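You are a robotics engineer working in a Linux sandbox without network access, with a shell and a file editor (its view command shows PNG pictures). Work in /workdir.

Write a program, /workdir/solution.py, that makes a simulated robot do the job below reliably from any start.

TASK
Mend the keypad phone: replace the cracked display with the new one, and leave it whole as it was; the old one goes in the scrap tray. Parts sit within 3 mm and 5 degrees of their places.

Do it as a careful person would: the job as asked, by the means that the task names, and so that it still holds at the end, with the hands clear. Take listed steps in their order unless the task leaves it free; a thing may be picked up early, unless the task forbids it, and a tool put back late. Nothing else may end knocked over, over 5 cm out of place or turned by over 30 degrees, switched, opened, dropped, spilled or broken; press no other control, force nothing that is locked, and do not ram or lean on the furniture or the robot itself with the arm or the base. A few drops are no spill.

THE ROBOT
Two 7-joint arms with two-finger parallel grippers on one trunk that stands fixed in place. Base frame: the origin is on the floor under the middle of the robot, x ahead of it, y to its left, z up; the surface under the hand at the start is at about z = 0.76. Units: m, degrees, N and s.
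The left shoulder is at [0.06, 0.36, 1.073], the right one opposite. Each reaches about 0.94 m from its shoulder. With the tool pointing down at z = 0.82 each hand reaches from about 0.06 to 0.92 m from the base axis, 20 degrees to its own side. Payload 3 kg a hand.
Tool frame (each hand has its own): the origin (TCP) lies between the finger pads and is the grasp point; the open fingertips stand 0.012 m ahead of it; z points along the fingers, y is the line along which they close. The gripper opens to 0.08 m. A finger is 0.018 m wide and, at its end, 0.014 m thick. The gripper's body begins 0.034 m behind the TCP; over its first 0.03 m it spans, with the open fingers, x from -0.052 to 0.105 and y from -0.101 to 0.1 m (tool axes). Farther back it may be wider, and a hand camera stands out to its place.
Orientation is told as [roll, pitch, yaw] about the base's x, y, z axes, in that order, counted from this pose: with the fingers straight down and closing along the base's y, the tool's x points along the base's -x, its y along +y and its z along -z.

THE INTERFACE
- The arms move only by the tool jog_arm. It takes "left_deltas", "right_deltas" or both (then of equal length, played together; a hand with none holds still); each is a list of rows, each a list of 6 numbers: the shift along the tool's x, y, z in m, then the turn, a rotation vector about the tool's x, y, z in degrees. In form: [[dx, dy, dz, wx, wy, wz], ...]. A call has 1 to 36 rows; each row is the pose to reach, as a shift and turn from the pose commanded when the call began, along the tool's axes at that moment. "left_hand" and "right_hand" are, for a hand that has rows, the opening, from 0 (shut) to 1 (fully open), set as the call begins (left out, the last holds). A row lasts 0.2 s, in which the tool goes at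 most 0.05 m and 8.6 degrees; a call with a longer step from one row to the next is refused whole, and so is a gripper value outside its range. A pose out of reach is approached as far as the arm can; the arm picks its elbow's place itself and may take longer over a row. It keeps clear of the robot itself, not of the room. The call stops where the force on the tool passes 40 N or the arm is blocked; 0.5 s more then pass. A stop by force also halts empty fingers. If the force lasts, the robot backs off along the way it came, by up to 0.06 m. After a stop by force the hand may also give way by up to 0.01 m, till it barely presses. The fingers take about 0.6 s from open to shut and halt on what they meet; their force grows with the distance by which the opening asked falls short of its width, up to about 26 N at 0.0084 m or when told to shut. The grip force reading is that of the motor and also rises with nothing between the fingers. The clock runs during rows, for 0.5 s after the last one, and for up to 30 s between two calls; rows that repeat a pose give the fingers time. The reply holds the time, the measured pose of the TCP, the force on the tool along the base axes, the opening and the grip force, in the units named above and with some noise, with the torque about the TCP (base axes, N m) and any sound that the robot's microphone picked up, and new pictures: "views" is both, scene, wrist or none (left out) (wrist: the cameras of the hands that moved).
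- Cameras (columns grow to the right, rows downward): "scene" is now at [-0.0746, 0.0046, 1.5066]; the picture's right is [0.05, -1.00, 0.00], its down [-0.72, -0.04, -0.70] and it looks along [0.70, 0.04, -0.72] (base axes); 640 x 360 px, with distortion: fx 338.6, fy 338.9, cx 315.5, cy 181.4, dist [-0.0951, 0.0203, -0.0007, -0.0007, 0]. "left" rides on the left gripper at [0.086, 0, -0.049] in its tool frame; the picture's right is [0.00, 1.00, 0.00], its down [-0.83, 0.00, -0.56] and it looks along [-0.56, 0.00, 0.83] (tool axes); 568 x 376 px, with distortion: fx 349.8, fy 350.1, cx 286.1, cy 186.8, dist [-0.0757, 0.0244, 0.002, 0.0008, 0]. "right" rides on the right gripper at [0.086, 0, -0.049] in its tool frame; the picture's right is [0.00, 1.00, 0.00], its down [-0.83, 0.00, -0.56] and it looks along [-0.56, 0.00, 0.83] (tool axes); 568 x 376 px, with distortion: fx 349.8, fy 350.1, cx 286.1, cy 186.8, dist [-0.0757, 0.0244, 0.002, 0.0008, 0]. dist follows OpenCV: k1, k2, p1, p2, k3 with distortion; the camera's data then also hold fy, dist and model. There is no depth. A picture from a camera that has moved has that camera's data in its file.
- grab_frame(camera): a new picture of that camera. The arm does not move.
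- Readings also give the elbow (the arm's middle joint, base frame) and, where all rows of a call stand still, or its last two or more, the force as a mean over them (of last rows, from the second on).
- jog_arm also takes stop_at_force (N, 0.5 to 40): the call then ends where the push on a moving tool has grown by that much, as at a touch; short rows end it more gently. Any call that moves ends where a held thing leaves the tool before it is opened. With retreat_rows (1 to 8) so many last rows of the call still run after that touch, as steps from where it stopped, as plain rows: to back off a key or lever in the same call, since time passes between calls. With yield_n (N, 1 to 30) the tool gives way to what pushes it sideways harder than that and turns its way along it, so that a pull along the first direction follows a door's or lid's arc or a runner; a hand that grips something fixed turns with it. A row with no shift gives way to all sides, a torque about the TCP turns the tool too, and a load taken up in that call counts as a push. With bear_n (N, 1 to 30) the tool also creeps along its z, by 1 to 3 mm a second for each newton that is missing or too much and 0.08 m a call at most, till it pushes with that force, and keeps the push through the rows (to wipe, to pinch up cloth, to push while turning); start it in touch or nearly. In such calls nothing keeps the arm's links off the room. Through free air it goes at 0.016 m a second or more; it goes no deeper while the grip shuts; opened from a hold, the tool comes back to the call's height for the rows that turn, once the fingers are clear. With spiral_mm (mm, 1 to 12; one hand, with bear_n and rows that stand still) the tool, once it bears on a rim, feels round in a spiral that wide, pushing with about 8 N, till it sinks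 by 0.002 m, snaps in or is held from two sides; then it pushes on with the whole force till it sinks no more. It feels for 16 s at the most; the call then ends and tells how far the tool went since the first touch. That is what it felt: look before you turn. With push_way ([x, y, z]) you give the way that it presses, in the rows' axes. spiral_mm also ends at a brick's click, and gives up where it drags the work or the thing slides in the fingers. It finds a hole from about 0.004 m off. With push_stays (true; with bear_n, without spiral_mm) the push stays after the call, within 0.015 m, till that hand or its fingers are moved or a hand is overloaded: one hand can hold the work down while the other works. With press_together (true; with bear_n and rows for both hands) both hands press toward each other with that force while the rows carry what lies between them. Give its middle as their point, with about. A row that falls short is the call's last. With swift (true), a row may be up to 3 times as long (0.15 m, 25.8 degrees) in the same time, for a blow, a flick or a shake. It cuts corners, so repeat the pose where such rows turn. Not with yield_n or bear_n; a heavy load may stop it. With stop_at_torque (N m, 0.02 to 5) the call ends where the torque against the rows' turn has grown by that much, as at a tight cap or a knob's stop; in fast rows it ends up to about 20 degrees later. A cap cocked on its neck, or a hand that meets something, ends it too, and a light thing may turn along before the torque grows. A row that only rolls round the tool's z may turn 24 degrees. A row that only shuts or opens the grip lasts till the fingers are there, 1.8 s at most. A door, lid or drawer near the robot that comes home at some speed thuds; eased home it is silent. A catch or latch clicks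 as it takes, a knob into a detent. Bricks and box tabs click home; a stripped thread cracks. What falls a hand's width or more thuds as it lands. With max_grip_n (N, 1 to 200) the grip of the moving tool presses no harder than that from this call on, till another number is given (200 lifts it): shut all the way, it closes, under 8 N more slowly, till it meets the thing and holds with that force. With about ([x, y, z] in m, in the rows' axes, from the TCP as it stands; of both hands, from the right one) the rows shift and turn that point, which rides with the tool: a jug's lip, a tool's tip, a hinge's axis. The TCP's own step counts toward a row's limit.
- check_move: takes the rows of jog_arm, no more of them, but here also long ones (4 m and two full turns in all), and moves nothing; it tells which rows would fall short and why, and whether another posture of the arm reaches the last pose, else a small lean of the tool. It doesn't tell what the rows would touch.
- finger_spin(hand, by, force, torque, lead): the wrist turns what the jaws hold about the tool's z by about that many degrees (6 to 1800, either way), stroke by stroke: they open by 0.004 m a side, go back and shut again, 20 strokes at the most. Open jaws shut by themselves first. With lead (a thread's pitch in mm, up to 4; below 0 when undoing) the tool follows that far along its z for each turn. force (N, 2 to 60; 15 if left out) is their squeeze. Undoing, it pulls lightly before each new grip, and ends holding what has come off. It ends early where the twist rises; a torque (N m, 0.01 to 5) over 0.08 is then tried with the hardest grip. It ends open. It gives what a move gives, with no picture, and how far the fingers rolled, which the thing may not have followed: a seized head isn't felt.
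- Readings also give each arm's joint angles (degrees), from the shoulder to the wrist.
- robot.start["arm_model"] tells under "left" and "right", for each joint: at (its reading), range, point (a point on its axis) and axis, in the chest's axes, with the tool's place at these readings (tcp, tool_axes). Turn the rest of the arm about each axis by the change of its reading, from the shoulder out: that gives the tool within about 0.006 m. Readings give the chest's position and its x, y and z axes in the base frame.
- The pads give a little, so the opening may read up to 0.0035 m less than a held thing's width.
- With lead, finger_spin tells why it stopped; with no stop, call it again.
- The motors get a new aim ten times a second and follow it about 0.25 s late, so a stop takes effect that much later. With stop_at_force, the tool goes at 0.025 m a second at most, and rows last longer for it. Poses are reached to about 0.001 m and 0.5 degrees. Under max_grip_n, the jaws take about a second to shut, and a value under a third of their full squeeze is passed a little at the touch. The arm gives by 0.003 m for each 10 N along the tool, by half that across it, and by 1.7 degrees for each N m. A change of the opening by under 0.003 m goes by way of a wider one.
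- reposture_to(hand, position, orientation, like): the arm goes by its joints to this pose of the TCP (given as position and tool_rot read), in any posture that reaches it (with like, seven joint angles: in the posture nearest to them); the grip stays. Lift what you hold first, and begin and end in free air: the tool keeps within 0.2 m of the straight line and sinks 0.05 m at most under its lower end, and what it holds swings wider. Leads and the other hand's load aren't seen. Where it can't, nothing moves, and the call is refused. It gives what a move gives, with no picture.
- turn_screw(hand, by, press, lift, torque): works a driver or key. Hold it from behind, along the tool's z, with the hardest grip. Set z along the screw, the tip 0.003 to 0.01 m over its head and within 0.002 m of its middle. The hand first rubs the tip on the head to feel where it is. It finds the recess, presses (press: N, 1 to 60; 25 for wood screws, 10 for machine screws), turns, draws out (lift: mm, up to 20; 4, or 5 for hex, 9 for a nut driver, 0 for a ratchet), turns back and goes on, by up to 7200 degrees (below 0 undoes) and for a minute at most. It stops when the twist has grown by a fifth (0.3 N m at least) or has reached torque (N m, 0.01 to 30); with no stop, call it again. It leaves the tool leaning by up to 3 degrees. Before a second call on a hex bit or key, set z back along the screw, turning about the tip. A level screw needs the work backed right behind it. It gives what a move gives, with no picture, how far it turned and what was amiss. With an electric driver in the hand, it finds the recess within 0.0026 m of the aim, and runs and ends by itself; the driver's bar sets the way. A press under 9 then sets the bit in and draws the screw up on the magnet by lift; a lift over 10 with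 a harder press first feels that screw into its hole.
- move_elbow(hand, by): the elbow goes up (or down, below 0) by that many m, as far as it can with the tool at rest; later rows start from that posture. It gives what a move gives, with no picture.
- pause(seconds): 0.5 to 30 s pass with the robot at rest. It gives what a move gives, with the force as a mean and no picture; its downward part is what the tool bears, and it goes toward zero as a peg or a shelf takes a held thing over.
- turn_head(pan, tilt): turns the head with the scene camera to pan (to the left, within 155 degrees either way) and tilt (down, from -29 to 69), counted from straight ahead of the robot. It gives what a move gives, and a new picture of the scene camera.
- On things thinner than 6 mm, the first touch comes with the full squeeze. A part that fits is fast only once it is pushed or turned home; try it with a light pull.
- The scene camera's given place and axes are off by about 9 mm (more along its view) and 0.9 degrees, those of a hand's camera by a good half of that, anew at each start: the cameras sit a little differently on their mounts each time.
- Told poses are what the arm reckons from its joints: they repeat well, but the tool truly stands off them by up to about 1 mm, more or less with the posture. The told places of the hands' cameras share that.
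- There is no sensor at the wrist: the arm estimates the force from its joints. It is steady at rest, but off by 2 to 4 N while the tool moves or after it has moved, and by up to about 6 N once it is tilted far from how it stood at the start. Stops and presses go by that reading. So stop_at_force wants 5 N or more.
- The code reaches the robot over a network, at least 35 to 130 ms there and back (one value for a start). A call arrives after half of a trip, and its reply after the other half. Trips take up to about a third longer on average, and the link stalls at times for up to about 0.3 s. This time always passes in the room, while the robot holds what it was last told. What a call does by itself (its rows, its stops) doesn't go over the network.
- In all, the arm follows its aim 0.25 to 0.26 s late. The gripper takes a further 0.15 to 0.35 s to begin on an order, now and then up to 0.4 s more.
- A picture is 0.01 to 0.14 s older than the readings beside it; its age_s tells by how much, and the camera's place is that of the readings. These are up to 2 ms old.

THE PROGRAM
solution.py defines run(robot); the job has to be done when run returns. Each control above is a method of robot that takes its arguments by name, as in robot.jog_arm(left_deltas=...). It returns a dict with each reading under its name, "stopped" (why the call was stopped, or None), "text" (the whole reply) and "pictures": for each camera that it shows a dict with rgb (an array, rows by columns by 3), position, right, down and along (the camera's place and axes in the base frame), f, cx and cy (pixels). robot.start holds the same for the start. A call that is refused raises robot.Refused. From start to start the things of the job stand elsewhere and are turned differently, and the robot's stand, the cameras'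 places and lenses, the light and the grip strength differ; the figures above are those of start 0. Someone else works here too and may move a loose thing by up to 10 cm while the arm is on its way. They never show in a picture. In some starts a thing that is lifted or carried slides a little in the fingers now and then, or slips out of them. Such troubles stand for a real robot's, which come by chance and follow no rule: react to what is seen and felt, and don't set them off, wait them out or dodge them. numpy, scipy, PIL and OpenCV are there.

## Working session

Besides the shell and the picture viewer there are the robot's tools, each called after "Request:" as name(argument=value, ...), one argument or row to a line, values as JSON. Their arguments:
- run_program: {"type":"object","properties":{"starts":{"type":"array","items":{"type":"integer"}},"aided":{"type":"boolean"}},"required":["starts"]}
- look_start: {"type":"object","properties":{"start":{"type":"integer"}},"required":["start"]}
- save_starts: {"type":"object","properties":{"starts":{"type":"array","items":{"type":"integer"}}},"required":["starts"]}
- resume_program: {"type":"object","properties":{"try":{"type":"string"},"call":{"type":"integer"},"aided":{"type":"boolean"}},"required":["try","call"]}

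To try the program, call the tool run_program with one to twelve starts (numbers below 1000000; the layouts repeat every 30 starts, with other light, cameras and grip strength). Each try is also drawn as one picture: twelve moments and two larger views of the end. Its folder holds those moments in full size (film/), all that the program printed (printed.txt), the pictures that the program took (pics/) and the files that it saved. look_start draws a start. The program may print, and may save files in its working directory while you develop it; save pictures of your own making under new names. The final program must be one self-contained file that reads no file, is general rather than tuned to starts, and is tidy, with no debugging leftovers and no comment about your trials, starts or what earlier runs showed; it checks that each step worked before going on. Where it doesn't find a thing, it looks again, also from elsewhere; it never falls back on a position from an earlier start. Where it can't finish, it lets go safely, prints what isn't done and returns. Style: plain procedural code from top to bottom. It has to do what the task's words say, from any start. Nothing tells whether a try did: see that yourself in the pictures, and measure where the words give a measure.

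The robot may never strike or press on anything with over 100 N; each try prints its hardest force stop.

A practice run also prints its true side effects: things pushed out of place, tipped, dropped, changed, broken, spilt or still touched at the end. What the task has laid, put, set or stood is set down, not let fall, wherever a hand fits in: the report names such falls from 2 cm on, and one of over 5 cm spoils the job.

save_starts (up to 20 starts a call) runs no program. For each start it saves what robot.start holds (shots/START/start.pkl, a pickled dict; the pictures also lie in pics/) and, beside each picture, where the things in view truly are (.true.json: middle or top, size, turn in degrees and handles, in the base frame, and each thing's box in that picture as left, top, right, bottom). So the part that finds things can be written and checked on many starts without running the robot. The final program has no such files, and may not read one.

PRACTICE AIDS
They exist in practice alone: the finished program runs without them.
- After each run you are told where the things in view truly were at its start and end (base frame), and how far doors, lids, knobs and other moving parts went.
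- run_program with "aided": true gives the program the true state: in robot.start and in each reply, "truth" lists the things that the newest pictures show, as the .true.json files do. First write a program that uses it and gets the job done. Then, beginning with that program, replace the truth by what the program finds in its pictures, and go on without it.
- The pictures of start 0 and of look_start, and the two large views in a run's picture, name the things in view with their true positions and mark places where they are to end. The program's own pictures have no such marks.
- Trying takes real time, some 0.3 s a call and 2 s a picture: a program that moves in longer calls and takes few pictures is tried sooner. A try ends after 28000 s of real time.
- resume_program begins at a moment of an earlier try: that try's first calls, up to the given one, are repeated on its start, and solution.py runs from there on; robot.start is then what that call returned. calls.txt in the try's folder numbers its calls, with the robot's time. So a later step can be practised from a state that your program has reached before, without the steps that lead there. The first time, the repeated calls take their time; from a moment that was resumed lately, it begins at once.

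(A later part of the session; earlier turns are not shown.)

```bash
cd /workdir; sed -n 420,800p dev/job.py
```

```text
    if place is None:
        search(job, name, job.places[name])
    else:
        job.places[name] = place
    return place is not None


def inspect(job, hand, name, lean):
    """Looks at a part from just above, with the fingers open for it. Tells if it was about where it had been."""
    for _ in range(3):
        guess = job.places[name]
        travel(job, hand, over(grip_pose(name, guess, lean)), opening=PARTS[name].width + 0.012)
        if not confirm(job, look(job, hand, name), name):
            return False
        if apart(job.places[name], guess) < 0.003:
            break
    return True


# ------------------------------------------------------------------ handling


def check_held(job, hand, name):
    """Makes sure that the part is still between the fingers, else finds where it fell."""
    if gap(job, hand) < PARTS[name].width - 0.012:
        guess, job.hold = measured(job, hand) @ job.hold, None
        rise(job, hand, 0.04)
        search(job, name, guess)
        raise Retry("it slipped out of the fingers")


def see_held(job, hand, name):
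    """Measures how the part sits between the fingers, where it may slide and turn."""
    view = look(job, hand, name)
    check_held(job, hand, name)
    model, tool = SHAPES[name], measured(job, hand)
    guess = tool @ job.hold
    middles = apply(level(guess), grid(span(0.008, 0.001), [0], np.arange(-0.014, 0.005, 0.001)))
    turns = [shifted(guess, *-guess[:3, 3]) @ pose(pitch=pitch) for pitch in span(16, 4)]
    places = [guess] + likely_places(view, model, middles, turns, 2, 3)
    share, place = best_fit(view, model, places, (0.003, 0.001, 0.003, 0.5, 3, 1), 0.3)[0]
    turn = change(guess, place)[4]
    if abs(turn) < 1.5:
        place = best_fit(view, model, [place @ pose(pitch=-turn)], (0.003, 0.001, 0.003, 0.5, 0.05, 1))[0][1]
    if share > 0.4:
        job.hold = inv(tool) @ place
    job.places[name] = tool @ job.hold
    return view


def slide_to_room(job, name):
    """The short slide, with no climb in it, that gives the fingers room beside a part and keeps it on free bench."""
    place, model, bench = job.places[name], SHAPES[name], job.places["holder"][2, 3]
    underside = apply(base(name, place), grid(span(model.high[0], 0.004), span(model.high[1], 0.004), [0.002]))

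    def cost(step):
        swept = np.concatenate([underside + fraction * step for fraction in (0.25, 0.5, 0.75, 1)])
        end = shifted(place, *step)
        x, y = in_holder(job, end)[:2, 3]
        barred = x + model.low[0] < STRIP[0, 0] or (y > 0.08 and x + model.high[0] > STRIP[1, 0])
        return (4 * np.mean(ground(job, name, swept) > swept[:, 2]) + barred + norm(step) + 0.6 * step[0]
                + np.sqrt(np.mean(heights_under(job, name, end, 0.006) > bench)))
    return min((apply(pose(yaw=way), (length, 0, 0)) for way, length in grid(span(165, 15), (0.02, 0.04, 0.06, 0.09))),
               key=cost)


def drag(job, hand, name, lean):
    """Draws a part that cannot be gripped to a better place, with the shut fingers on its top."""
    place, step = job.places[name], slide_to_room(job, name)
    tips = shifted(centre(name, place), *(0.005 * step / norm(step))) @ pose(pitch=-lean) @ DOWN @ pose(z=-0.012)
    travel(job, hand, over(tips), opening=0)
    move(job, hand, shifted(tips, z=0.022), step=0.02, stop_at_force=8)
    move(job, hand, shifted(tips, z=-0.01), step=0.003, stop_at_force=5)
    move(job, hand, shifted(job.aims[hand], *step), step=0.003, bear_n=4, stop_at_force=15)
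    move(job, hand, over(job.aims[hand]))
    search(job, name, shifted(place, *step))


def roomiest_grip(job, name, lean):
    """The tool's pose for a part: at its middle, or as far along it as gives the fingertips room."""
    place, half = job.places[name], PARTS[name].width / 2
    tips = grid(span(0.012, 0.004), np.outer((-1, 1), half + np.arange(0.002, 0.022, 0.004)).ravel(), [0.012])
    most = 0 if at_home(job, name, place) else np.clip(SHAPES[name].high[0] - 0.01, 0, 0.02)

    def crowding(along):
        points = apply(grip_pose(name, place @ pose(along), lean), tips)
        return max((ground(job, name, points) - points[:, 2]).max(), 0.001) + 0.05 * abs(along)
    return grip_pose(name, place @ pose(min(span(most, 0.004), key=crowding)), lean)


def shut_on(job, hand, name):
    """Shuts the fingers, and opens them again unless they meet something as wide as the part. Tells which."""
    set_fingers(job, hand, 0)
    gripped = -0.004 < gap(job, hand) - PARTS[name].width < 0.002
    if not gripped:
        set_fingers(job, hand, PARTS[name].width + 0.012)
    return gripped


def grasp(job, hand, name, lean):
    """Comes down beside a part, looks at it once more and shuts the fingers. Tells if they have it."""
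    place, grip = job.places[name], roomiest_grip(job, name, lean)
    move(job, hand, shifted(grip, z=0.022 + sag(name, place)), step=0.02)
    move(job, hand, shifted(grip, z=0.007), step=0.015, stop_at_force=8)
    closer = find_near(job, look(job, hand, name), name, place, 0.005, [tipped(place)])
    fast = PARTS[name].snaps and at_home(job, name, place)
    if closer is not None:
        job.places[name] = place = closer
    elif not fast:
        search(job, name, place)
        raise Retry("it was moved while the hand came down")
    if fast and "bumper" in name:
        job.ends.setdefault(name, place[:3, 3])
    grip = roomiest_grip(job, name, lean)
    move(job, hand, grip, step=0.002, stop_at_force=6)
    slack = SHAPES[name].high[2] / 2 + 0.012 * abs(base(name, place)[2, 0])
    if measured(job, hand)[2, 3] - grip[2, 3] > slack or not shut_on(job, hand, name):
        return False
    job.hold = inv(measured(job, hand)) @ place
    job.hold[1, 3] = 0
    return True


def pick(job, hand, name, lean):
    """Grips a part and lifts it clear. One that lies too awkwardly is first drawn to a better place."""
    if not inspect(job, hand, name, lean):
        raise Retry("it was not where it had been")
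    if abs(angles(job.places[name])[0]) > 14 or not grasp(job, hand, name, lean):
        move(job, hand, over(job.aims[hand]), step=0.015)
        if inspect(job, hand, name, lean) and not at_home(job, name, job.places[name]):
            drag(job, hand, name, lean)
        raise Retry("the fingers got no hold of it")
    job.fitted.discard(name)
    place = job.places[name]
    height = heights_under(job, name, place, 0.004).max() + CLEARANCE + sag(name, place) - place[2, 3]
    rise(job, hand, 0.006, step=0.003)
    rise(job, hand, max(height, PARTS[name].carried) - 0.006, step=0.01)
    see_held(job, hand, name)


def stand_up(job, hand, name):
    """Turns a tipped part back by a quarter turn. For one end of it the hand leans out over the edge of the bench."""
    place = job.places[name]
    middle, outboard = centre(name, place), pose(0.001, 0, 0.0035, pitch=-60) @ DOWN @ pose(z=-0.012)
    first, last = (middle @ pose(pitch=turn) @ outboard for turn in ((0, 85) if tipped(place) < 0 else (85, 0)))
    upright = shifted(middle, z=0.07) @ DOWN
    travel(job, hand, upright, opening=PARTS[name].width + 0.012)
    if (move(job, hand, shifted(first, z=0.04), shifted(first, z=0.015))
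            and move(job, hand, shifted(first, z=0.002), step=0.002, stop_at_force=8)):
        move(job, hand, first, step=0.001, stop_at_force=6)
        if shut_on(job, hand, name) and move(job, hand, shifted(first, z=0.015), shifted(last, z=0.015), step=0.01):
            move(job, hand, shifted(last, z=-0.005), step=0.002, stop_at_force=5)
    set_fingers(job, hand, PARTS[name].width + 0.009)
    move(job, hand, shifted(job.aims[hand], z=0.04), upright, step=0.015)
    search(job, name, middle)


def resting(job, name, goal):
    """How the held part can stand on a place: aslant, on its lowest edge, if the hand would have to lean too far."""
    roll, pitch, yaw = angles(goal @ inv(job.hold) @ DOWN)
    place = turned(np.clip(roll, -3, 3), np.clip(pitch, -16, 8), yaw) @ DOWN @ job.hold
    place[:3, 3] = goal[:3, 3]
    return shifted(place, z=sag(name, place) - sag(name, goal))


def carry(job, hand, name, goal):
    """Carries the held part to just over a place, low but clear of all on the way, and looks at it there."""
    poses = way(job, job.aims[hand] @ job.hold, resting(job, name, goal), 0.025)
    floor = job.places["holder"][2, 3] + PARTS[name].carried
    heights = np.array([max(heights_under(job, name, place, 0.006).max() + CLEARANCE, floor) + sag(name, place)
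                        for place in poses])
    for k, place in enumerate(poses):
        place[2, 3] = heights[max(k - 1, 0):k + 2].max()
    arrived = move(job, hand, *(place @ inv(job.hold) for place in poses), step=0.03)
    check_held(job, hand, name)
    if not arrived:
        raise Retry("the arm was stopped on its way")
    return see_held(job, hand, name)


def lower(job, hand, name, goal, force=5):
    """Lowers the held part till it touches. Gives how far over its goal it then stands."""
    goal = resting(job, name, goal)
    move(job, hand, shifted(goal @ inv(job.hold), z=-0.006), step=0.002, stop_at_force=force)
    check_held(job, hand, name)
    return (measured(job, hand) @ job.hold)[2, 3] - goal[2, 3]


def release(job, hand, name):
    """Lets go of the part, rises, and sees where it has stayed."""
    job.places[name], job.hold = squared(measured(job, hand) @ job.hold), None
    set_fingers(job, hand, PARTS[name].width + 0.009)
    move(job, hand, over(job.aims[hand]), step=0.015)
    view = look(job, hand, name)
    confirm(job, view, name, 0.006)
    return view


def set_down(job, hand, name, spot):
    """Lowers the held part onto a place and lets go. A touch that comes early is tried once more, harder."""
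    if lower(job, hand, name, spot) > 0.003:
        lower(job, hand, name, spot, 8)
    return release(job, hand, name)


def lay_on_bench(job, hand, name):
    """Sets the held part down on bare bench: at the edge, if it has tipped over and is to be stood up."""
    pitch = tipped(DOWN @ job.hold)
    spot = bench_spot(job, hand, name, pitch != 0) @ lying(name, pitch)
    carry(job, hand, name, spot)
    set_down(job, hand, name, spot)


def lay_in_tray(job, hand, name):
    """Sets the held part down in the tray, if that is still there."""
    view = carry(job, hand, name, tray_spot(job))
    view.screens = [(job.places[name], SHAPES[name].solids), view.screens[-1]]
    tray = find_near(job, view, "tray", job.places["tray"])
    if tray is None:
        lay_on_bench(job, hand, name)
        search(job, "tray", job.places["tray"])
        raise Retry("the tray was not where it had been")
    job.places["tray"] = tray
    move(job, hand, shifted(resting(job, name, tray_spot(job)), z=0.018) @ inv(job.hold))
    view = set_down(job, hand, name, tray_spot(job))
    view.screens = [view.screens[-1]]
    confirm(job, view, "tray")


def fit(job, hand, name):
    """Lowers the held part into its seat and presses it home, shifting it a little each time it catches."""
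    seat, details = seat_of(job, name), PARTS[name]
    carry(job, hand, name, seat)
    above = job.places[name][2, 3] - seat[2, 3]
    for dx, dy in ((0, 0), (0, 0), (0, 0.0006), (0, -0.0006), (0.0007, 0), (-0.0007, 0)):
        goal = seat @ pose(dx + details.outward, dy)
        if tilt(resting(job, name, goal)) > 2 or abs(job.hold[0, 3]) > 0.009:
            raise Retry("it sits badly in the fingers")
        for _ in range(3):
            move(job, hand, shifted(goal, z=above) @ inv(job.hold), step=0.01)
            settle(job, hand)
            if apart(measured(job, hand) @ job.hold, shifted(goal, z=above)) < 0.0005:
                break
        job.heard = ""
        if lower(job, hand, name, goal) < 0.004:
            inward = seat[:2, 0] * -details.outward * ("snap" not in job.heard)
            move(job, hand, shifted(job.aims[hand], *inward, -0.003), step=0.001)
            rise(job, hand, 0.0025)
        see_held(job, hand, name)
        height = job.places[name][2, 3] - seat[2, 3]
        if "snap" in job.heard if details.snaps else height < 0.0011:
            job.fitted.add(name)
            release(job, hand, name)
            return
        rise(job, hand, max(above - height, 0.003), step=0.005)
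        see_held(job, hand, name)
        if "pop" in job.heard:
            job.fitted.discard("front shell")
            raise Retry("it caught, and pulled the shell loose")
    raise Retry("it did not go into its seat")


def bring(job, name, goal):
    """Takes a part to its goal ("bench", "tray" or "seat"), or first to the bench where one move won't do."""
    source, choices = job.places[name], []
    if tipped(source) and matches(bench_spot(job, "left", name, True), base(name, source), 0.012, 0.03, 0.005, 15, 10):
        stand_up(job, "left", name)
        return
    if goal == "seat" and tilt(source) < 5:
        choices += [("left", seat_of(job, name), fit)]
    if goal == "tray" and tilt(source) < 5:
        choices += [(hand, tray_spot(job), lay_in_tray) for hand in SHOULDERS]
    for hand, target, put in choices + [(hand, source, lay_on_bench) for hand in SHOULDERS]:
        lean = least_lean(hand, name, source, target)
        if lean is not None:
            job.holding = hand, name
            pick(job, hand, name, lean)
            put(job, hand, name)
            return
    raise GiveUp(f"the {name} is out of reach")


def is_done(job, name, goal):
    """Whether a part, as last seen, lies at its goal."""
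    place = job.places[name]
    if goal == "seat":
        return name in job.fitted and matches(seat_of(job, name), place, 0.002, 0.0013, 0.0015, 2.5, 2.5)
    if goal == "tray":
        return matches(job.places["tray"], place, 0.032, 0.036, 0.008, 5, 180)
    return in_holder(job, place)[2, 3] < 0.015 and tilt(place) < 5


def steps_to_mend(job, name):
    """Inspects the parts that show under this one, or on the whole phone. Gives the steps that put them right."""
    shown = PARTS[name].below if name in PARTS else COVERS[2::-1]
    for k, other in enumerate(shown):
        inspect(job, "left", other, least_lean("left", other, job.places[other]) or 0)
        if not is_done(job, other, "seat"):
            print(f"{other}: it has left its seat")
            return ([(upper, "bench") for upper in reversed(shown[k:])] + [(other, "check")]
                    + [(upper, "seat") for upper in shown[k:]] + [(name, "check")])
    return []


# ------------------------------------------------------------------ the job


def get_ready(job):
    """Calibrates the hands' cameras and finds the phone, the bare bench, the tray and the new display."""
    for hand in PARKED:
        move(job, hand, PARKED[hand])
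    for hand in PARKED:
        if not any(calibrate(job, hand) for _ in range(2)):
            raise GiveUp(f"the {hand} camera does not show its fingertips")
    find_holder(job)
    holder = job.places["holder"]
    for name in COVERS + ["cracked display"]:
        job.places[name] = holder @ PARTS[name].seat
    survey(job)
    search(job, "tray", holder @ pose(-0.1, -0.15))
    search(job, "new display", holder @ pose(-0.05, -0.13))
    job.places["rest"] = shifted(level(job.places["new display"]), z=-0.014)


def work(job, steps):
    """Works through the steps. After a mishap on the way in, the parts below are checked before they are covered."""
    for _ in range(90):
        if not steps:
            return
        name, goal = steps[0]
        try:
            if job.hold is not None:
                lay_on_bench(job, *job.holding)
            elif goal == "check":
                steps[:1] = steps_to_mend(job, name)
            elif is_done(job, name, goal):
                print("done: {} to its {}".format(*steps.pop(0)))
            else:
                bring(job, name, goal)
        except Retry as trouble:
            print(f"{name}: {trouble}")
            if goal == "seat":
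                steps[:0] = [(name, "bench"), (name, "check")]
    raise GiveUp("too many steps went wrong")


def clear_hands(job):
    """Sets down what is still held, right where it is, and takes both hands away from the bench."""
    if job.hold is not None:
        hand = job.holding[0]
        move(job, hand, shifted(job.aims[hand], z=-0.07), step=0.004, stop_at_force=5)
        set_fingers(job, hand, gap(job, hand) + 0.01)
    for hand in PARKED:
        if apart(job.aims[hand], PARKED[hand]) > 0.05:
            rise(job, hand, 0.04)
            move(job, hand, *way(job, job.aims[hand], PARKED[hand], 0.04), step=0.045)


def run(robot):
    job = SimpleNamespace(robot=robot, reply=robot.start, heard="", hold=None, holding=None, aims={}, tips={},
                          mounts={hand: MOUNT for hand in PARKED}, places={}, ends={}, fitted=set())
    job.aims = {hand: measured(job, hand) for hand in PARKED}
    steps = [(name, "bench") for name in COVERS] + [("cracked display", "tray"), ("new display", "seat")]
    steps += [(name, "seat") for name in reversed(COVERS)] + [("phone", "check")]
    try:
        get_ready(job)
        work(job, steps)
        print("The phone is mended and whole, and the cracked display is in the scrap tray.")
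    except (GiveUp, Retry, robot.Refused) as trouble:
        print(f"stopped: {trouble}")
        print("not done: " + ", ".join(f"{name} ({goal})" for name, goal in steps))
    clear_hands(job)
```

```bash
cd /workdir; cat dev/tail.py; cat dev/drop.py; cat dev/x2.py; cat dev/x1.py; cat dev/show.py; ls runs | tail -40
```

```text
# ======== development logging
import pickle, time, traceback, builtins, sys
LOG=[]; CUR={}; TXT=[]; TRUE={}
def dprint(*a):
    TXT.append(f"[{CUR.get('n',0)} t{CUR.get('t')} p{len(LOG)-1}] "+' '.join(map(str,a)))
print=dprint
def fmt(T): return 'None' if T is None else str(np.round(np.r_[T[:3,3]*1000,angles(T)],1).tolist())
def truepose(name):
    t=TRUE.get({'bezel':'steel bezel','tray':'scrap tray','holder':'front shell'}.get(name,name))
    if not t: return ''
    T=pose(*t['centre'][:2],t['foot_top_z'][0],yaw=t['yaw']+90)@pose(0.004 if name=='bezel' else 0)
    return f"TRUE {np.round(T[:3,3]*1000,0).tolist()} yaw {t['yaw']+90} tilt {t['tilt']}"
class Proxy:
    def __init__(s,r): s._r=r; s.start=r.start; s.Refused=r.Refused; s.note(r.start,'start')
    def note(s,r,what,kw={}):
        CUR['t']=r.get('time_s')
        for t in r.get('truth') or []: TRUE[t['name']]=t
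        stack=[f.name for f in traceback.extract_stack() if f.name in FUNCS]
        if r.get('pictures'):
            j=CUR.get('job')
            LOG.append(dict(n=CUR.get('n',0),stack=stack,name=CUR.get('name'),reply={k:v for k,v in r.items() if k not in('text','arm_model')},
                            places=dict(j.places) if j else {},mounts=dict(j.mounts) if j else {},hold=j.hold if j else None,fits=[]))
        st=r.get('stopped') or ''; tx=r.get('text','')
        extra=[l for l in tx.split('\n') if l.startswith('heard') or 'reach' in l or 'short' in l]
        if (st and 'as much as was asked' not in st) or extra: dprint('   *','/'.join(stack[-3:]),'' if 'as much as' in st else st[:90],extra)
        h='right' if 'right_deltas' in kw else 'left'
        if h+'_position' in r: CALLS.append(f"{CUR.get('n',0)} t{r['time_s']} {'/'.join(stack)} {h} {r[h+'_position']} {r[h+'_tool_rot']} F{r[h+'_wrist_force']} gap {r[h+'_finger_gap']} {'TOUCH' if 'as much' in st else st[:60]} {extra or ''}")
    def __getattr__(s,k):
        def f(**kw):
            r=getattr(s._r,k)(**kw); CUR['n']=CUR.get('n',0)+1; s.note(r,k,kw); return r
        return f
CALLS=[]
FUNCS={k for k,v in list(globals().items()) if callable(v) and getattr(v,'__module__',None)==run.__module__ and k not in('run','jog','move','settle','look','work','rise','Proxy','dprint','fmt','truepose')}
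def wrap(fname,after):
    g=globals()[fname]
    def w(*a,**k):
        out=g(*a,**k); after(out,*a,**k); return out
    globals()[fname]=w
_jog=jog
def jog(job,*a,**k): CUR['job']=job; return _jog(job,*a,**k)
_bring=bring
def bring(job,name,goal): CUR['name']=name; dprint('=====',name,goal); return _bring(job,name,goal)
_inspect=inspect
def inspect(job,hand,name,lean): CUR['name']=name; return _inspect(job,hand,name,lean)
def _bf(out,view,model,places,spread,wanted=0):
    CUR['prev']=CUR.get('share'); CUR['share']=[round(float(s),2) for s,_ in out[:4]]
    if LOG and out: LOG[-1]['fits'].append(([n for n,m in SHAPES.items() if m is model][0],out[0][0],out[0][1]))
wrap('best_fit',_bf)
wrap('recognise',lambda out,job,view,name,places,least,wanted=0: CUR.update(rec=CUR['share']))
wrap('find_near',lambda out,job,view,name,guess,reach=0,pitches=0: dprint('  near',name,fmt(out),CUR.get('rec'),truepose(name)))
wrap('find_anywhere',lambda out,job,view,name,guess: dprint('  anywhere',name,fmt(out),CUR.get('rec'),truepose(name)))
wrap('see_held',lambda out,job,hand,name: dprint('  held',name,fmt(inv(DOWN)@job.hold),CUR['share'],'at',fmt(job.places[name]),truepose(name)))
wrap('calibrate',lambda out,job,hand: dprint('  mount',hand,fmt(inv(MOUNT)@job.mounts[hand]),out))
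wrap('find_holder',lambda out,job: dprint('  holder',fmt(job.places['holder']),truepose('holder'),'mount',fmt(inv(MOUNT)@job.mounts['left'])))
wrap('bench_spot',lambda out,job,hand,name,at_edge: dprint('  spot',np.round(in_holder(job,out)[:2,3],3).tolist(),len(job.clutter)))
wrap('slide_to_room',lambda out,job,name: dprint('  slide',name,np.round(out*1000).tolist(),'from',fmt(in_holder(job,job.places[name]))))
wrap('stand_up',lambda out,job,hand,name: dprint('  stood up',name,fmt(job.places[name]),truepose(name)))
def _rg(out,job,name,lean):
    d=(inv(job.places[name])@out@pose(z=0.012))[0,3]
    if abs(d)>0.003 and not tipped(job.places[name]): dprint('  grip along',round(d*1000))
wrap('roomiest_grip',_rg)
wrap('lower',lambda out,job,hand,name,goal,force=5: dprint('  lower',name,out and round(out*1000,1)))
def _isdone(out,job,name,goal):
    if goal=='seat' and name in job.fitted: dprint('  seated?',name,out,np.round(change(seat_of(job,name),job.places[name])*[1e3,1e3,1e3,1,1,1],1).tolist())
wrap('is_done',_isdone)
_run=run
def run(robot):
    t=time.process_time()
    try: _run(Proxy(robot))
    except Exception: dprint('EXCEPTION',traceback.format_exc())
    j=CUR.get('job')
    for e in LOG:
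        for p in e['reply']['pictures'].values(): p['rgb']=cv2.imencode('.png',p['rgb'])[1]
    pickle.dump(dict(log=LOG,clutter=getattr(j,'clutter',None),ends=j.ends),open('log2.pkl','wb'))
    open('trace.txt','w').write('\n'.join(TXT)+'\n'); open('moves.txt','w').write('\n'.join(CALLS)+'\n')
    builtins.print('cpu',round(time.process_time()-t),'t',CUR['t'],'OK' if any('is mended' in l for l in TXT) else 'FAIL',[l.split('] ',1)[1][-70:] for l in TXT if 'stopped:' in l or 'EXCEPTION' in l or ': it ' in l or 'fingers got' in l or 'tray was' in l][:8])

# ---- dev only: lets parts fall on the way, to exercise the recovery
import random
_carry=carry; DROP={}
def carry(job,hand,name,goal):
    if not DROP:
        rng=random.Random(int(abs(job.robot.start['left_position'][0])*1e5)+int(job.mounts['left'][0,3]*1e7)+SEED)
        DROP['rng']=rng; DROP['n']=-1; DROP['plan']=set(rng.sample(DROP_FROM,DROP_N)); DROP['seen']={}
    key=(name,'in' if 'cracked display' in job.places and is_done(job,'cracked display','tray') and name!='cracked display' else 'out')
    if key in DROP['plan']:
        DROP['plan'].discard(key)
        poses = way(job, job.aims[hand] @ job.hold, resting(job, name, goal), 0.025)
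        floor = job.places["holder"][2, 3] + PARTS[name].carried
        heights = np.array([max(heights_under(job, name, place, 0.006).max() + CLEARANCE, floor) + sag(name, place) for place in poses])
        for k, place in enumerate(poses): place[2, 3] = heights[max(k - 1, 0):k + 2].max()
        near=[k for k,p in enumerate(poses[:-1]) if apart(p,job.places['holder'])<0.17]
        k=max(DROP['rng'].choice(near)-2,0); at=between(poses[k],poses[k+1],DROP['rng'].random())
        move(job, hand, *(place @ inv(job.hold) for place in poses[:k+1]+[at]), step=0.03)
        check_held(job,hand,name)
        dprint('TESTDROP',key,fmt(in_holder(job,at)))
        rest=[p@inv(job.hold) for p in poses[k+1:k+6]]
        set_fingers(job,hand,PARTS[name].width+0.012) if DROP['rng'].random()<0.3 else jog(job,hand,rest,opening=PARTS[name].width+0.012)
        rise(job,hand,0.02); set_fingers(job,hand,0.01)
        check_held(job,hand,name)
    return _carry(job,hand,name,goal)
SEED=2; DROP_N=3
DROP_FROM=[(n,w) for n in COVERS for w in ('in','out')]+[('cracked display','out'),('new display','in')]

# ---- dev only: tips the torch bumper round all its sides
def work(job, steps):
    bring(job,'plain bumper','bench')
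    name='torch bumper'
    pick(job,'left',name,least_lean('left',name,job.places[name]))
    spot=bench_spot(job,'left',name,True); carry(job,'left',name,spot); set_down(job,'left',name,spot)
    for x in (0.49,0.59):
        out=[]
        for y in (0.0,0.05,0.1,0.12,0.14,0.16,0.18,0.42,0.44,0.46,0.48,0.5):
            T=pose(x,y,0.767)@pose(0.001, 0, 0.0035, pitch=-60) @ DOWN @ pose(z=-0.012)
            up=pose(x,y,0.84)@DOWN
            r=job.robot._r.check_move(left_deltas=[change(job.aims['left'],p).tolist() for p in (up,shifted(T,z=0.04),T)])
            out.append((y,'every' in r['text']))
        dprint('reach',x,out)
    for k in range(4):
        place=job.places[name]; m=SHAPES[name]
        job.places[name]=centre(name,place)@pose(pitch=90)@pose(*-(m.low+m.high)/2)
        stand_up(job,'left',name)
        inspect(job,'left',name,0)
#!/usr/bin/env python3
# usage: show.py run p1 p2 ... [raw] [sc=1.5] [cols=2]
import sys,pickle
sys.path.insert(0,'/workdir/dev')
from draw import *
import vis
exec(open('/workdir/dev/job.py').read(),vis.__dict__)
from vis import *
def load(run):
    import glob
    d=glob.glob(f'/workdir/runs/{run}')[0]
    return pickle.load(open(d+'/log2.pkl','rb'))
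def getview(e,sought=None,screens=True):
    r=e['reply']; h=list(r['pictures'])[0] if len(r['pictures'])==1 else 'scene'
    p=dict(r['pictures'][h]); p['rgb']=cv2.imdecode(p['rgb'],1)
    if h=='scene': return make_view(p,told_camera(p)),None,h
    tool=tool_pose(r,h)
    sc=[(pl,SHAPES[n].solids) for n,pl in e['places'].items() if n!=(sought or e['name'])] if screens else []
    return make_view(p,tool@e['mounts'].get(h,vis.MOUNT),sc+[(tool,fingers(r[h+'_finger_gap']))]),tool,h
if __name__=='__main__':
    L=load(sys.argv[1])['log']; opts=dict(a.split('=') for a in sys.argv[2:] if '=' in a); ims=[]
    for a in sys.argv[2:]:
        if a.isdigit():
            e=L[int(a)]; v,tool,h=getview(e)
            items=[] if 'raw' in sys.argv else [(SHAPES[n],T) for n,s,T in e['fits'][-1:]]
            crop=[int(c) for c in opts['crop'].split(',')] if 'crop' in opts else None
            ims.append(draw(v,items,float(opts.get('sc',1.5)),crop,flip=h!='scene',text=f"p{a} {e['name']} {'/'.join(e['stack'][-2:])} "+' '.join(f'{s:.2f}' for n,s,T in e['fits'])))
    sheet(ims,int(opts.get('cols',2)))
011_start10
011_start11
011_start12
011_start13
011_start4
011_start5
011_start6
011_start7
011_start8
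011_start9
012_start0
012_start2
013_start1
013_start17
013_start2
013_start4
013_start5
013_start6
014_start10
014_start11
014_start12
014_start4
014_start7
015_start7
016_start4
016_start6
017_start11
017_start14
017_start15
017_start16
017_start18
017_start7
018_start19
018_start20
018_start21
018_start22
018_start23
018_start24
018_start25
018_start26
```

```bash
cd /workdir; grep -n "TESTDROP" runs/018_start19/trace.txt; awk '/TESTDROP.*plain/{f=1} f' runs/018_start19/trace.txt | cut -c1-230 | head -120
```

```text
14:[38 t58.1 p16] TESTDROP ('plain bumper', 'out') [-64.1, 0.7, 47.1, -0.1, 0.1, 0.1]
[38 t58.1 p16] TESTDROP ('plain bumper', 'out') [-64.1, 0.7, 47.1, -0.1, 0.1, 0.1]
[44 t66.9 p17]   anywhere plain bumper [640.7, 196.7, 791.9, 4.9, -12.6, -16.9] [0.83, 0.82, 0.68, 0.66] TRUE [654.0, 191.0, 770.0] yaw -5.0 tilt 23
[46 t76.2 p18]   near plain bumper [647.4, 195.0, 786.9, 8.8, 3.3, -8.5] [0.85, 0.84, 0.79, 0.77] TRUE [654.0, 191.0, 770.0] yaw -5.0 tilt 23
[46 t76.2 p18] plain bumper: it slipped out of the fingers
[46 t76.2 p18] ===== plain bumper bench
[48 t79.3 p19]   near plain bumper [650.4, 195.7, 782.2, 14.7, -2.9, -4.0] [0.84, 0.82, 0.81, 0.78] TRUE [654.0, 191.0, 770.0] yaw -5.0 tilt 23
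[50 t81.8 p20]   near plain bumper [651.3, 194.4, 779.4, 15.0, 11.8, -3.6] [0.94, 0.92, 0.91, 0.79] TRUE [654.0, 191.0, 770.0] yaw -5.0 tilt 23
[52 t84.4 p21]   near plain bumper [654.6, 189.7, 794.6, 15.2, -165.5, -3.4] [0.96, 0.96, 0.96, 0.78] TRUE [654.0, 191.0, 770.0] yaw -5.0 tilt 23
[55 t88.1 p22]   near plain bumper [654.6, 189.9, 794.6, 15.6, -164.9, -3.0] [0.96, 0.96, 0.95, 0.8] TRUE [654.0, 191.0, 770.0] yaw -5.0 tilt 23
[55 t88.1 p22]   slide plain bumper [-35.0, -20.0, 0.0] from [-85.8, -4.9, 34.3, 15.6, -164.9, -3.3]
[62 t101.8 p23]   anywhere plain bumper [642.6, 180.9, 763.0, 0.0, 90.0, -28.6] [0.77, 0.76, 0.75, 0.73] TRUE [645.0, 176.0, 760.0] yaw -9.0 tilt 90
[64 t109.8 p24]   near plain bumper [648.6, 176.5, 771.2, 0.6, 161.5, -28.0] [0.77, 0.74, 0.74, 0.73] TRUE [645.0, 176.0, 760.0] yaw -9.0 tilt 90
[64 t109.8 p24] plain bumper: the fingers got no hold of it
[64 t109.8 p24] ===== plain bumper bench
[64 t109.8 p24]   spot [-0.2, 0.34] 705
[66 t113.1 p25]   near plain bumper [648.8, 177.0, 770.5, 1.1, 157.8, -27.0] [0.75, 0.73, 0.69, 0.69] TRUE [645.0, 176.0, 760.0] yaw -9.0 tilt 90
[69 t116.2 p26]   near plain bumper None [0.69, 0.65] TRUE [645.0, 176.0, 760.0] yaw -9.0 tilt 90
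[71 t119.0 p27]   anywhere plain bumper [730.3, 222.3, 763.8, -0.0, 0.0, -89.7] [0.94, 0.78, 0.74, 0.74] TRUE [645.0, 176.0, 760.0] yaw -9.0 tilt 90
[73 t127.5 p28]   near plain bumper None [0.37, 0.32, 0.23, 0.11] TRUE [645.0, 176.0, 760.0] yaw -9.0 tilt 90
[75 t131.2 p29]   anywhere plain bumper [655.3, 174.9, 770.2, 7.0, -89.0, -13.9] [0.89, 0.89, 0.87, 0.83] TRUE [645.0, 176.0, 760.0] yaw -9.0 tilt 90
[77 t138.0 p30]   near plain bumper [653.4, 174.9, 777.5, 25.0, -90.7, -9.4] [0.97, 0.97, 0.96, 0.9] TRUE [645.0, 176.0, 760.0] yaw -9.0 tilt 90
[77 t138.0 p30] plain bumper: it was moved while the hand came down
[77 t138.0 p30] ===== plain bumper bench
[77 t138.0 p30]   spot [-0.2, 0.34] 705
[79 t141.3 p31]   near plain bumper [652.9, 175.2, 777.6, 25.4, -89.6, -9.2] [0.96, 0.96, 0.96, 0.75] TRUE [645.0, 176.0, 760.0] yaw -9.0 tilt 90
[82 t145.0 p32]   near plain bumper [653.3, 175.3, 777.6, 25.6, -89.6, -9.1] [0.97, 0.97, 0.96, 0.75] TRUE [645.0, 176.0, 760.0] yaw -9.0 tilt 90
[82 t145.0 p32]   slide plain bumper [-58.0, -16.0, 0.0] from [-87.2, -19.5, 17.3, 25.6, -89.6, -9.3]
[89 t159.8 p33]   anywhere plain bumper [625.3, 180.2, 762.2, -0.0, -0.0, 2.2] [0.99, 0.98, 0.98, 0.7] TRUE [627.0, 180.0, 760.0] yaw 2.0 tilt 180
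[91 t168.2 p34]   near plain bumper [626.5, 180.6, 776.9, -0.0, -180.0, 2.0] [0.99, 0.99, 0.98, 0.65] TRUE [627.0, 180.0, 760.0] yaw 2.0 tilt 180
[91 t168.2 p34] plain bumper: the fingers got no hold of it
[91 t168.2 p34] ===== plain bumper bench
[91 t168.2 p34]   spot [-0.2, 0.34] 705
[93 t171.0 p35]   near plain bumper [627.1, 181.1, 776.2, -0.0, 180.0, 2.2] [0.99, 0.99, 0.99, 0.63] TRUE [627.0, 180.0, 760.0] yaw 2.0 tilt 180
[96 t174.8 p36]   near plain bumper None [0.98, 0.98] TRUE [627.0, 180.0, 760.0] yaw 2.0 tilt 180
[98 t177.7 p37]   anywhere plain bumper [626.1, 180.6, 778.0, 0.0, 180.0, 2.3] [0.99, 0.98, 0.95, 0.81] TRUE [627.0, 180.0, 760.0] yaw 2.0 tilt 180
[100 t186.0 p38]   near plain bumper [626.4, 180.6, 776.9, -0.0, 180.0, 2.2] [0.99, 0.98, 0.98, 0.66] TRUE [627.0, 180.0, 760.0] yaw 2.0 tilt 180
[100 t186.0 p38] plain bumper: it was moved while the hand came down
[100 t186.0 p38] ===== plain bumper bench
[100 t186.0 p38]   spot [-0.2, 0.34] 705
[102 t189.0 p39]   near plain bumper [627.0, 180.9, 776.2, 0.0, 180.0, 2.3] [0.98, 0.97, 0.97, 0.63] TRUE [627.0, 180.0, 760.0] yaw 2.0 tilt 180
[105 t193.0 p40]   near plain bumper None [0.98, 0.98] TRUE [627.0, 180.0, 760.0] yaw 2.0 tilt 180
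[107 t195.8 p41]   anywhere plain bumper [626.0, 180.7, 778.2, 0.0, -180.0, 2.1] [0.99, 0.98, 0.85, 0.85] TRUE [627.0, 180.0, 760.0] yaw 2.0 tilt 180
[109 t204.1 p42]   near plain bumper [626.6, 180.7, 777.1, -0.0, 180.0, 2.2] [0.98, 0.98, 0.98, 0.66] TRUE [627.0, 180.0, 760.0] yaw 2.0 tilt 180
[109 t204.1 p42] plain bumper: it was moved while the hand came down
[109 t204.1 p42] ===== plain bumper bench
[109 t204.1 p42]   spot [-0.2, 0.34] 705
[111 t207.0 p43]   near plain bumper [627.0, 180.8, 776.2, -0.0, 180.0, 2.1] [0.97, 0.96, 0.96, 0.62] TRUE [627.0, 180.0, 760.0] yaw 2.0 tilt 180
[114 t211.0 p44]   near plain bumper None [0.98, 0.98] TRUE [627.0, 180.0, 760.0] yaw 2.0 tilt 180
[116 t213.8 p45]   anywhere plain bumper [625.9, 180.8, 777.9, -0.0, 180.0, 2.1] [0.99, 0.99, 0.96, 0.95] TRUE [627.0, 180.0, 760.0] yaw 2.0 tilt 180
[118 t221.5 p46]   near plain bumper [626.4, 180.7, 776.9, -0.0, 180.0, 2.3] [0.99, 0.98, 0.98, 0.66] TRUE [627.0, 180.0, 760.0] yaw 2.0 tilt 180
[118 t221.5 p46] plain bumper: it was moved while the hand came down
[118 t221.5 p46] ===== plain bumper bench
[118 t221.5 p46]   spot [-0.2, 0.34] 705
[120 t224.5 p47]   near plain bumper [627.1, 180.8, 776.4, -0.0, -180.0, 2.2] [0.99, 0.99, 0.99, 0.63] TRUE [627.0, 180.0, 760.0] yaw 2.0 tilt 180
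[123 t228.3 p48]   near plain bumper None [0.98, 0.98] TRUE [627.0, 180.0, 760.0] yaw 2.0 tilt 180
[125 t231.2 p49]   anywhere plain bumper [626.2, 180.5, 761.7, -0.0, 0.0, 2.4] [0.99, 0.98, 0.95, 0.95] TRUE [627.0, 180.0, 760.0] yaw 2.0 tilt 180
[127 t239.0 p50]   near plain bumper [626.7, 180.7, 776.8, -0.0, 180.0, 2.2] [0.98, 0.98, 0.98, 0.65] TRUE [627.0, 180.0, 760.0] yaw 2.0 tilt 180
[127 t239.0 p50] plain bumper: it was moved while the hand came down
[127 t239.0 p50] ===== plain bumper bench
[127 t239.0 p50]   spot [-0.2, 0.34] 705
[129 t241.5 p51]   near plain bumper [626.8, 180.9, 776.2, -0.0, 180.0, 2.3] [0.99, 0.99, 0.99, 0.63] TRUE [627.0, 180.0, 760.0] yaw 2.0 tilt 180
[132 t245.4 p52]   near plain bumper None [0.98, 0.98] TRUE [627.0, 180.0, 760.0] yaw 2.0 tilt 180
[134 t248.2 p53]   anywhere plain bumper [625.8, 180.7, 778.3, -0.0, 180.0, 2.4] [0.99, 0.98, 0.83, 0.82] TRUE [627.0, 180.0, 760.0] yaw 2.0 tilt 180
[136 t255.6 p54]   near plain bumper [626.5, 180.6, 777.4, -0.0, -180.0, 2.0] [0.99, 0.99, 0.99, 0.65] TRUE [627.0, 180.0, 760.0] yaw 2.0 tilt 180
[136 t255.6 p54] plain bumper: it was moved while the hand came down
[136 t255.6 p54] ===== plain bumper bench
[136 t255.6 p54]   spot [-0.2, 0.34] 705
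[138 t259.0 p55]   near plain bumper [627.0, 180.8, 776.3, -0.0, -180.0, 2.1] [0.99, 0.99, 0.99, 0.64] TRUE [627.0, 180.0, 760.0] yaw 2.0 tilt 180
[141 t262.8 p56]   near plain bumper None [0.99, 0.99] TRUE [627.0, 180.0, 760.0] yaw 2.0 tilt 180
[143 t265.8 p57]   anywhere plain bumper [626.0, 180.8, 778.0, -0.0, 180.0, 2.2] [0.99, 0.98, 0.89, 0.83] TRUE [627.0, 180.0, 760.0] yaw 2.0 tilt 180
[145 t273.3 p58]   near plain bumper [626.5, 181.0, 777.4, -0.0, 180.0, 2.4] [0.99, 0.98, 0.98, 0.65] TRUE [627.0, 180.0, 760.0] yaw 2.0 tilt 180
[145 t273.3 p58] plain bumper: it was moved while the hand came down
[145 t273.3 p58] ===== plain bumper bench
[145 t273.3 p58]   spot [-0.2, 0.34] 705
[147 t276.1 p59]   near plain bumper [627.0, 180.8, 776.3, -0.0, 180.0, 2.2] [0.98, 0.98, 0.98, 0.62] TRUE [627.0, 180.0, 760.0] yaw 2.0 tilt 180
[150 t280.0 p60]   near plain bumper None [0.98, 0.98] TRUE [627.0, 180.0, 760.0] yaw 2.0 tilt 180
[152 t282.8 p61]   anywhere plain bumper [626.1, 180.8, 778.1, -0.0, 180.0, 2.4] [0.99, 0.99, 0.95, 0.95] TRUE [627.0, 180.0, 760.0] yaw 2.0 tilt 180
[154 t290.4 p62]   near plain bumper [626.4, 180.6, 777.4, 0.0, 180.0, 2.2] [0.99, 0.98, 0.98, 0.66] TRUE [627.0, 180.0, 760.0] yaw 2.0 tilt 180
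[154 t290.4 p62] plain bumper: it was moved while the hand came down
[154 t290.4 p62] ===== plain bumper bench
[154 t290.4 p62]   spot [-0.2, 0.34] 705
[156 t293.2 p63]   near plain bumper [626.8, 180.8, 776.3, -0.0, 180.0, 2.2] [0.98, 0.97, 0.97, 0.62] TRUE [627.0, 180.0, 760.0] yaw 2.0 tilt 180
[159 t297.0 p64]   near plain bumper None [0.98, 0.98] TRUE [627.0, 180.0, 760.0] yaw 2.0 tilt 180
[161 t299.9 p65]   anywhere plain bumper [626.2, 180.5, 778.2, 0.0, 180.0, 2.2] [0.99, 0.98, 0.95, 0.95] TRUE [627.0, 180.0, 760.0] yaw 2.0 tilt 180
[163 t307.6 p66]   near plain bumper [626.7, 180.6, 777.0, -0.0, 180.0, 2.2] [0.99, 0.98, 0.98, 0.65] TRUE [627.0, 180.0, 760.0] yaw 2.0 tilt 180
[163 t307.6 p66] plain bumper: it was moved while the hand came down
[163 t307.6 p66] ===== plain bumper bench
[163 t307.6 p66]   spot [-0.2, 0.34] 705
[165 t310.5 p67]   near plain bumper [627.0, 180.9, 776.0, -0.0, 180.0, 2.1] [0.97, 0.96, 0.96, 0.63] TRUE [627.0, 180.0, 760.0] yaw 2.0 tilt 180
[168 t314.4 p68]   near plain bumper None [0.98, 0.98] TRUE [627.0, 180.0, 760.0] yaw 2.0 tilt 180
[170 t317.3 p69]   anywhere plain bumper [626.0, 180.5, 778.0, -0.0, 180.0, 2.1] [0.99, 0.98, 0.96, 0.81] TRUE [627.0, 180.0, 760.0] yaw 2.0 tilt 180
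[172 t323.8 p70]   near plain bumper [626.8, 180.5, 777.0, -0.0, 180.0, 2.3] [0.98, 0.98, 0.98, 0.66] TRUE [627.0, 180.0, 760.0] yaw 2.0 tilt 180
[172 t323.8 p70] plain bumper: it was moved while the hand came down
[172 t323.8 p70] ===== plain bumper bench
[172 t323.8 p70]   spot [-0.2, 0.34] 705
[174 t326.8 p71]   near plain bumper [626.7, 180.9, 776.1, -0.0, 180.0, 2.2] [0.99, 0.98, 0.98, 0.63] TRUE [627.0, 180.0, 760.0] yaw 2.0 tilt 180
[177 t330.6 p72]   near plain bumper None [0.98, 0.98] TRUE [627.0, 180.0, 760.0] yaw 2.0 tilt 180
[179 t333.4 p73]   anywhere plain bumper [625.8, 180.6, 778.5, -0.0, -180.0, 2.1] [0.99, 0.98, 0.95, 0.95] TRUE [627.0, 180.0, 760.0] yaw 2.0 tilt 180
[181 t340.0 p74]   near plain bumper [626.3, 180.5, 777.4, -0.0, 180.0, 2.1] [0.99, 0.98, 0.98, 0.65] TRUE [627.0, 180.0, 760.0] yaw 2.0 tilt 180
[181 t340.0 p74] plain bumper: it was moved while the hand came down
[181 t340.0 p74] ===== plain bumper bench
[181 t340.0 p74]   spot [-0.2, 0.34] 705
[183 t342.9 p75]   near plain bumper [627.0, 180.9, 775.9, -0.0, 180.0, 2.1] [0.98, 0.97, 0.97, 0.97] TRUE [627.0, 180.0, 760.0] yaw 2.0 tilt 180
[186 t346.9 p76]   near plain bumper None [0.98, 0.98] TRUE [627.0, 180.0, 760.0] yaw 2.0 tilt 180
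[188 t349.7 p77]   anywhere plain bumper [626.1, 180.6, 777.9, -0.0, 180.0, 2.3] [0.99, 0.98, 0.96, 0.96] TRUE [627.0, 180.0, 760.0] yaw 2.0 tilt 180
[190 t357.6 p78]   near plain bumper [626.2, 180.6, 777.3, -0.0, -180.0, 2.1] [0.99, 0.98, 0.98, 0.66] TRUE [627.0, 180.0, 760.0] yaw 2.0 tilt 180
[190 t357.6 p78] plain bumper: it was moved while the hand came down
[190 t357.6 p78] ===== plain bumper bench
[190 t357.6 p78]   spot [-0.2, 0.34] 705
[192 t360.4 p79]   near plain bumper [626.8, 180.9, 776.0, -0.0, 180.0, 2.2] [0.98, 0.97, 0.97, 0.63] TRUE [627.0, 180.0, 760.0] yaw 2.0 tilt 180
[195 t364.4 p80]   near plain bumper None [0.99, 0.99] TRUE [627.0, 180.0, 760.0] yaw 2.0 tilt 180
[197 t367.2 p81]   anywhere plain bumper [626.1, 180.5, 778.0, 0.0, 180.0, 2.1] [0.99, 0.98, 0.95, 0.81] TRUE [627.0, 180.0, 760.0] yaw 2.0 tilt 180
[199 t374.8 p82]   near plain bumper [626.6, 180.6, 777.0, 0.0, -180.0, 2.1] [0.99, 0.98, 0.98, 0.67] TRUE [627.0, 180.0, 760.0] yaw 2.0 tilt 180
[199 t374.8 p82] plain bumper: it was moved while the hand came down
[199 t374.8 p82] ===== plain bumper bench
[199 t374.8 p82]   spot [-0.2, 0.34] 705
[201 t377.6 p83]   near plain bumper [626.9, 180.9, 776.4, -0.0, -180.0, 2.1] [0.99, 0.98, 0.98, 0.63] TRUE [627.0, 180.0, 760.0] yaw 2.0 tilt 180
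[204 t381.4 p84]   near plain bumper None [0.99, 0.99] TRUE [627.0, 180.0, 760.0] yaw 2.0 tilt 180
[206 t384.2 p85]   anywhere plain bumper [625.9, 180.5, 777.8, -0.0, 180.0, 2.3] [0.98, 0.98, 0.95, 0.81] TRUE [627.0, 180.0, 760.0] yaw 2.0 tilt 180
[208 t392.0 p86]   near plain bumper [626.3, 180.5, 777.2, -0.0, 180.0, 2.1] [0.99, 0.99, 0.98, 0.98] TRUE [627.0, 180.0, 760.0] yaw 2.0 tilt 180
```

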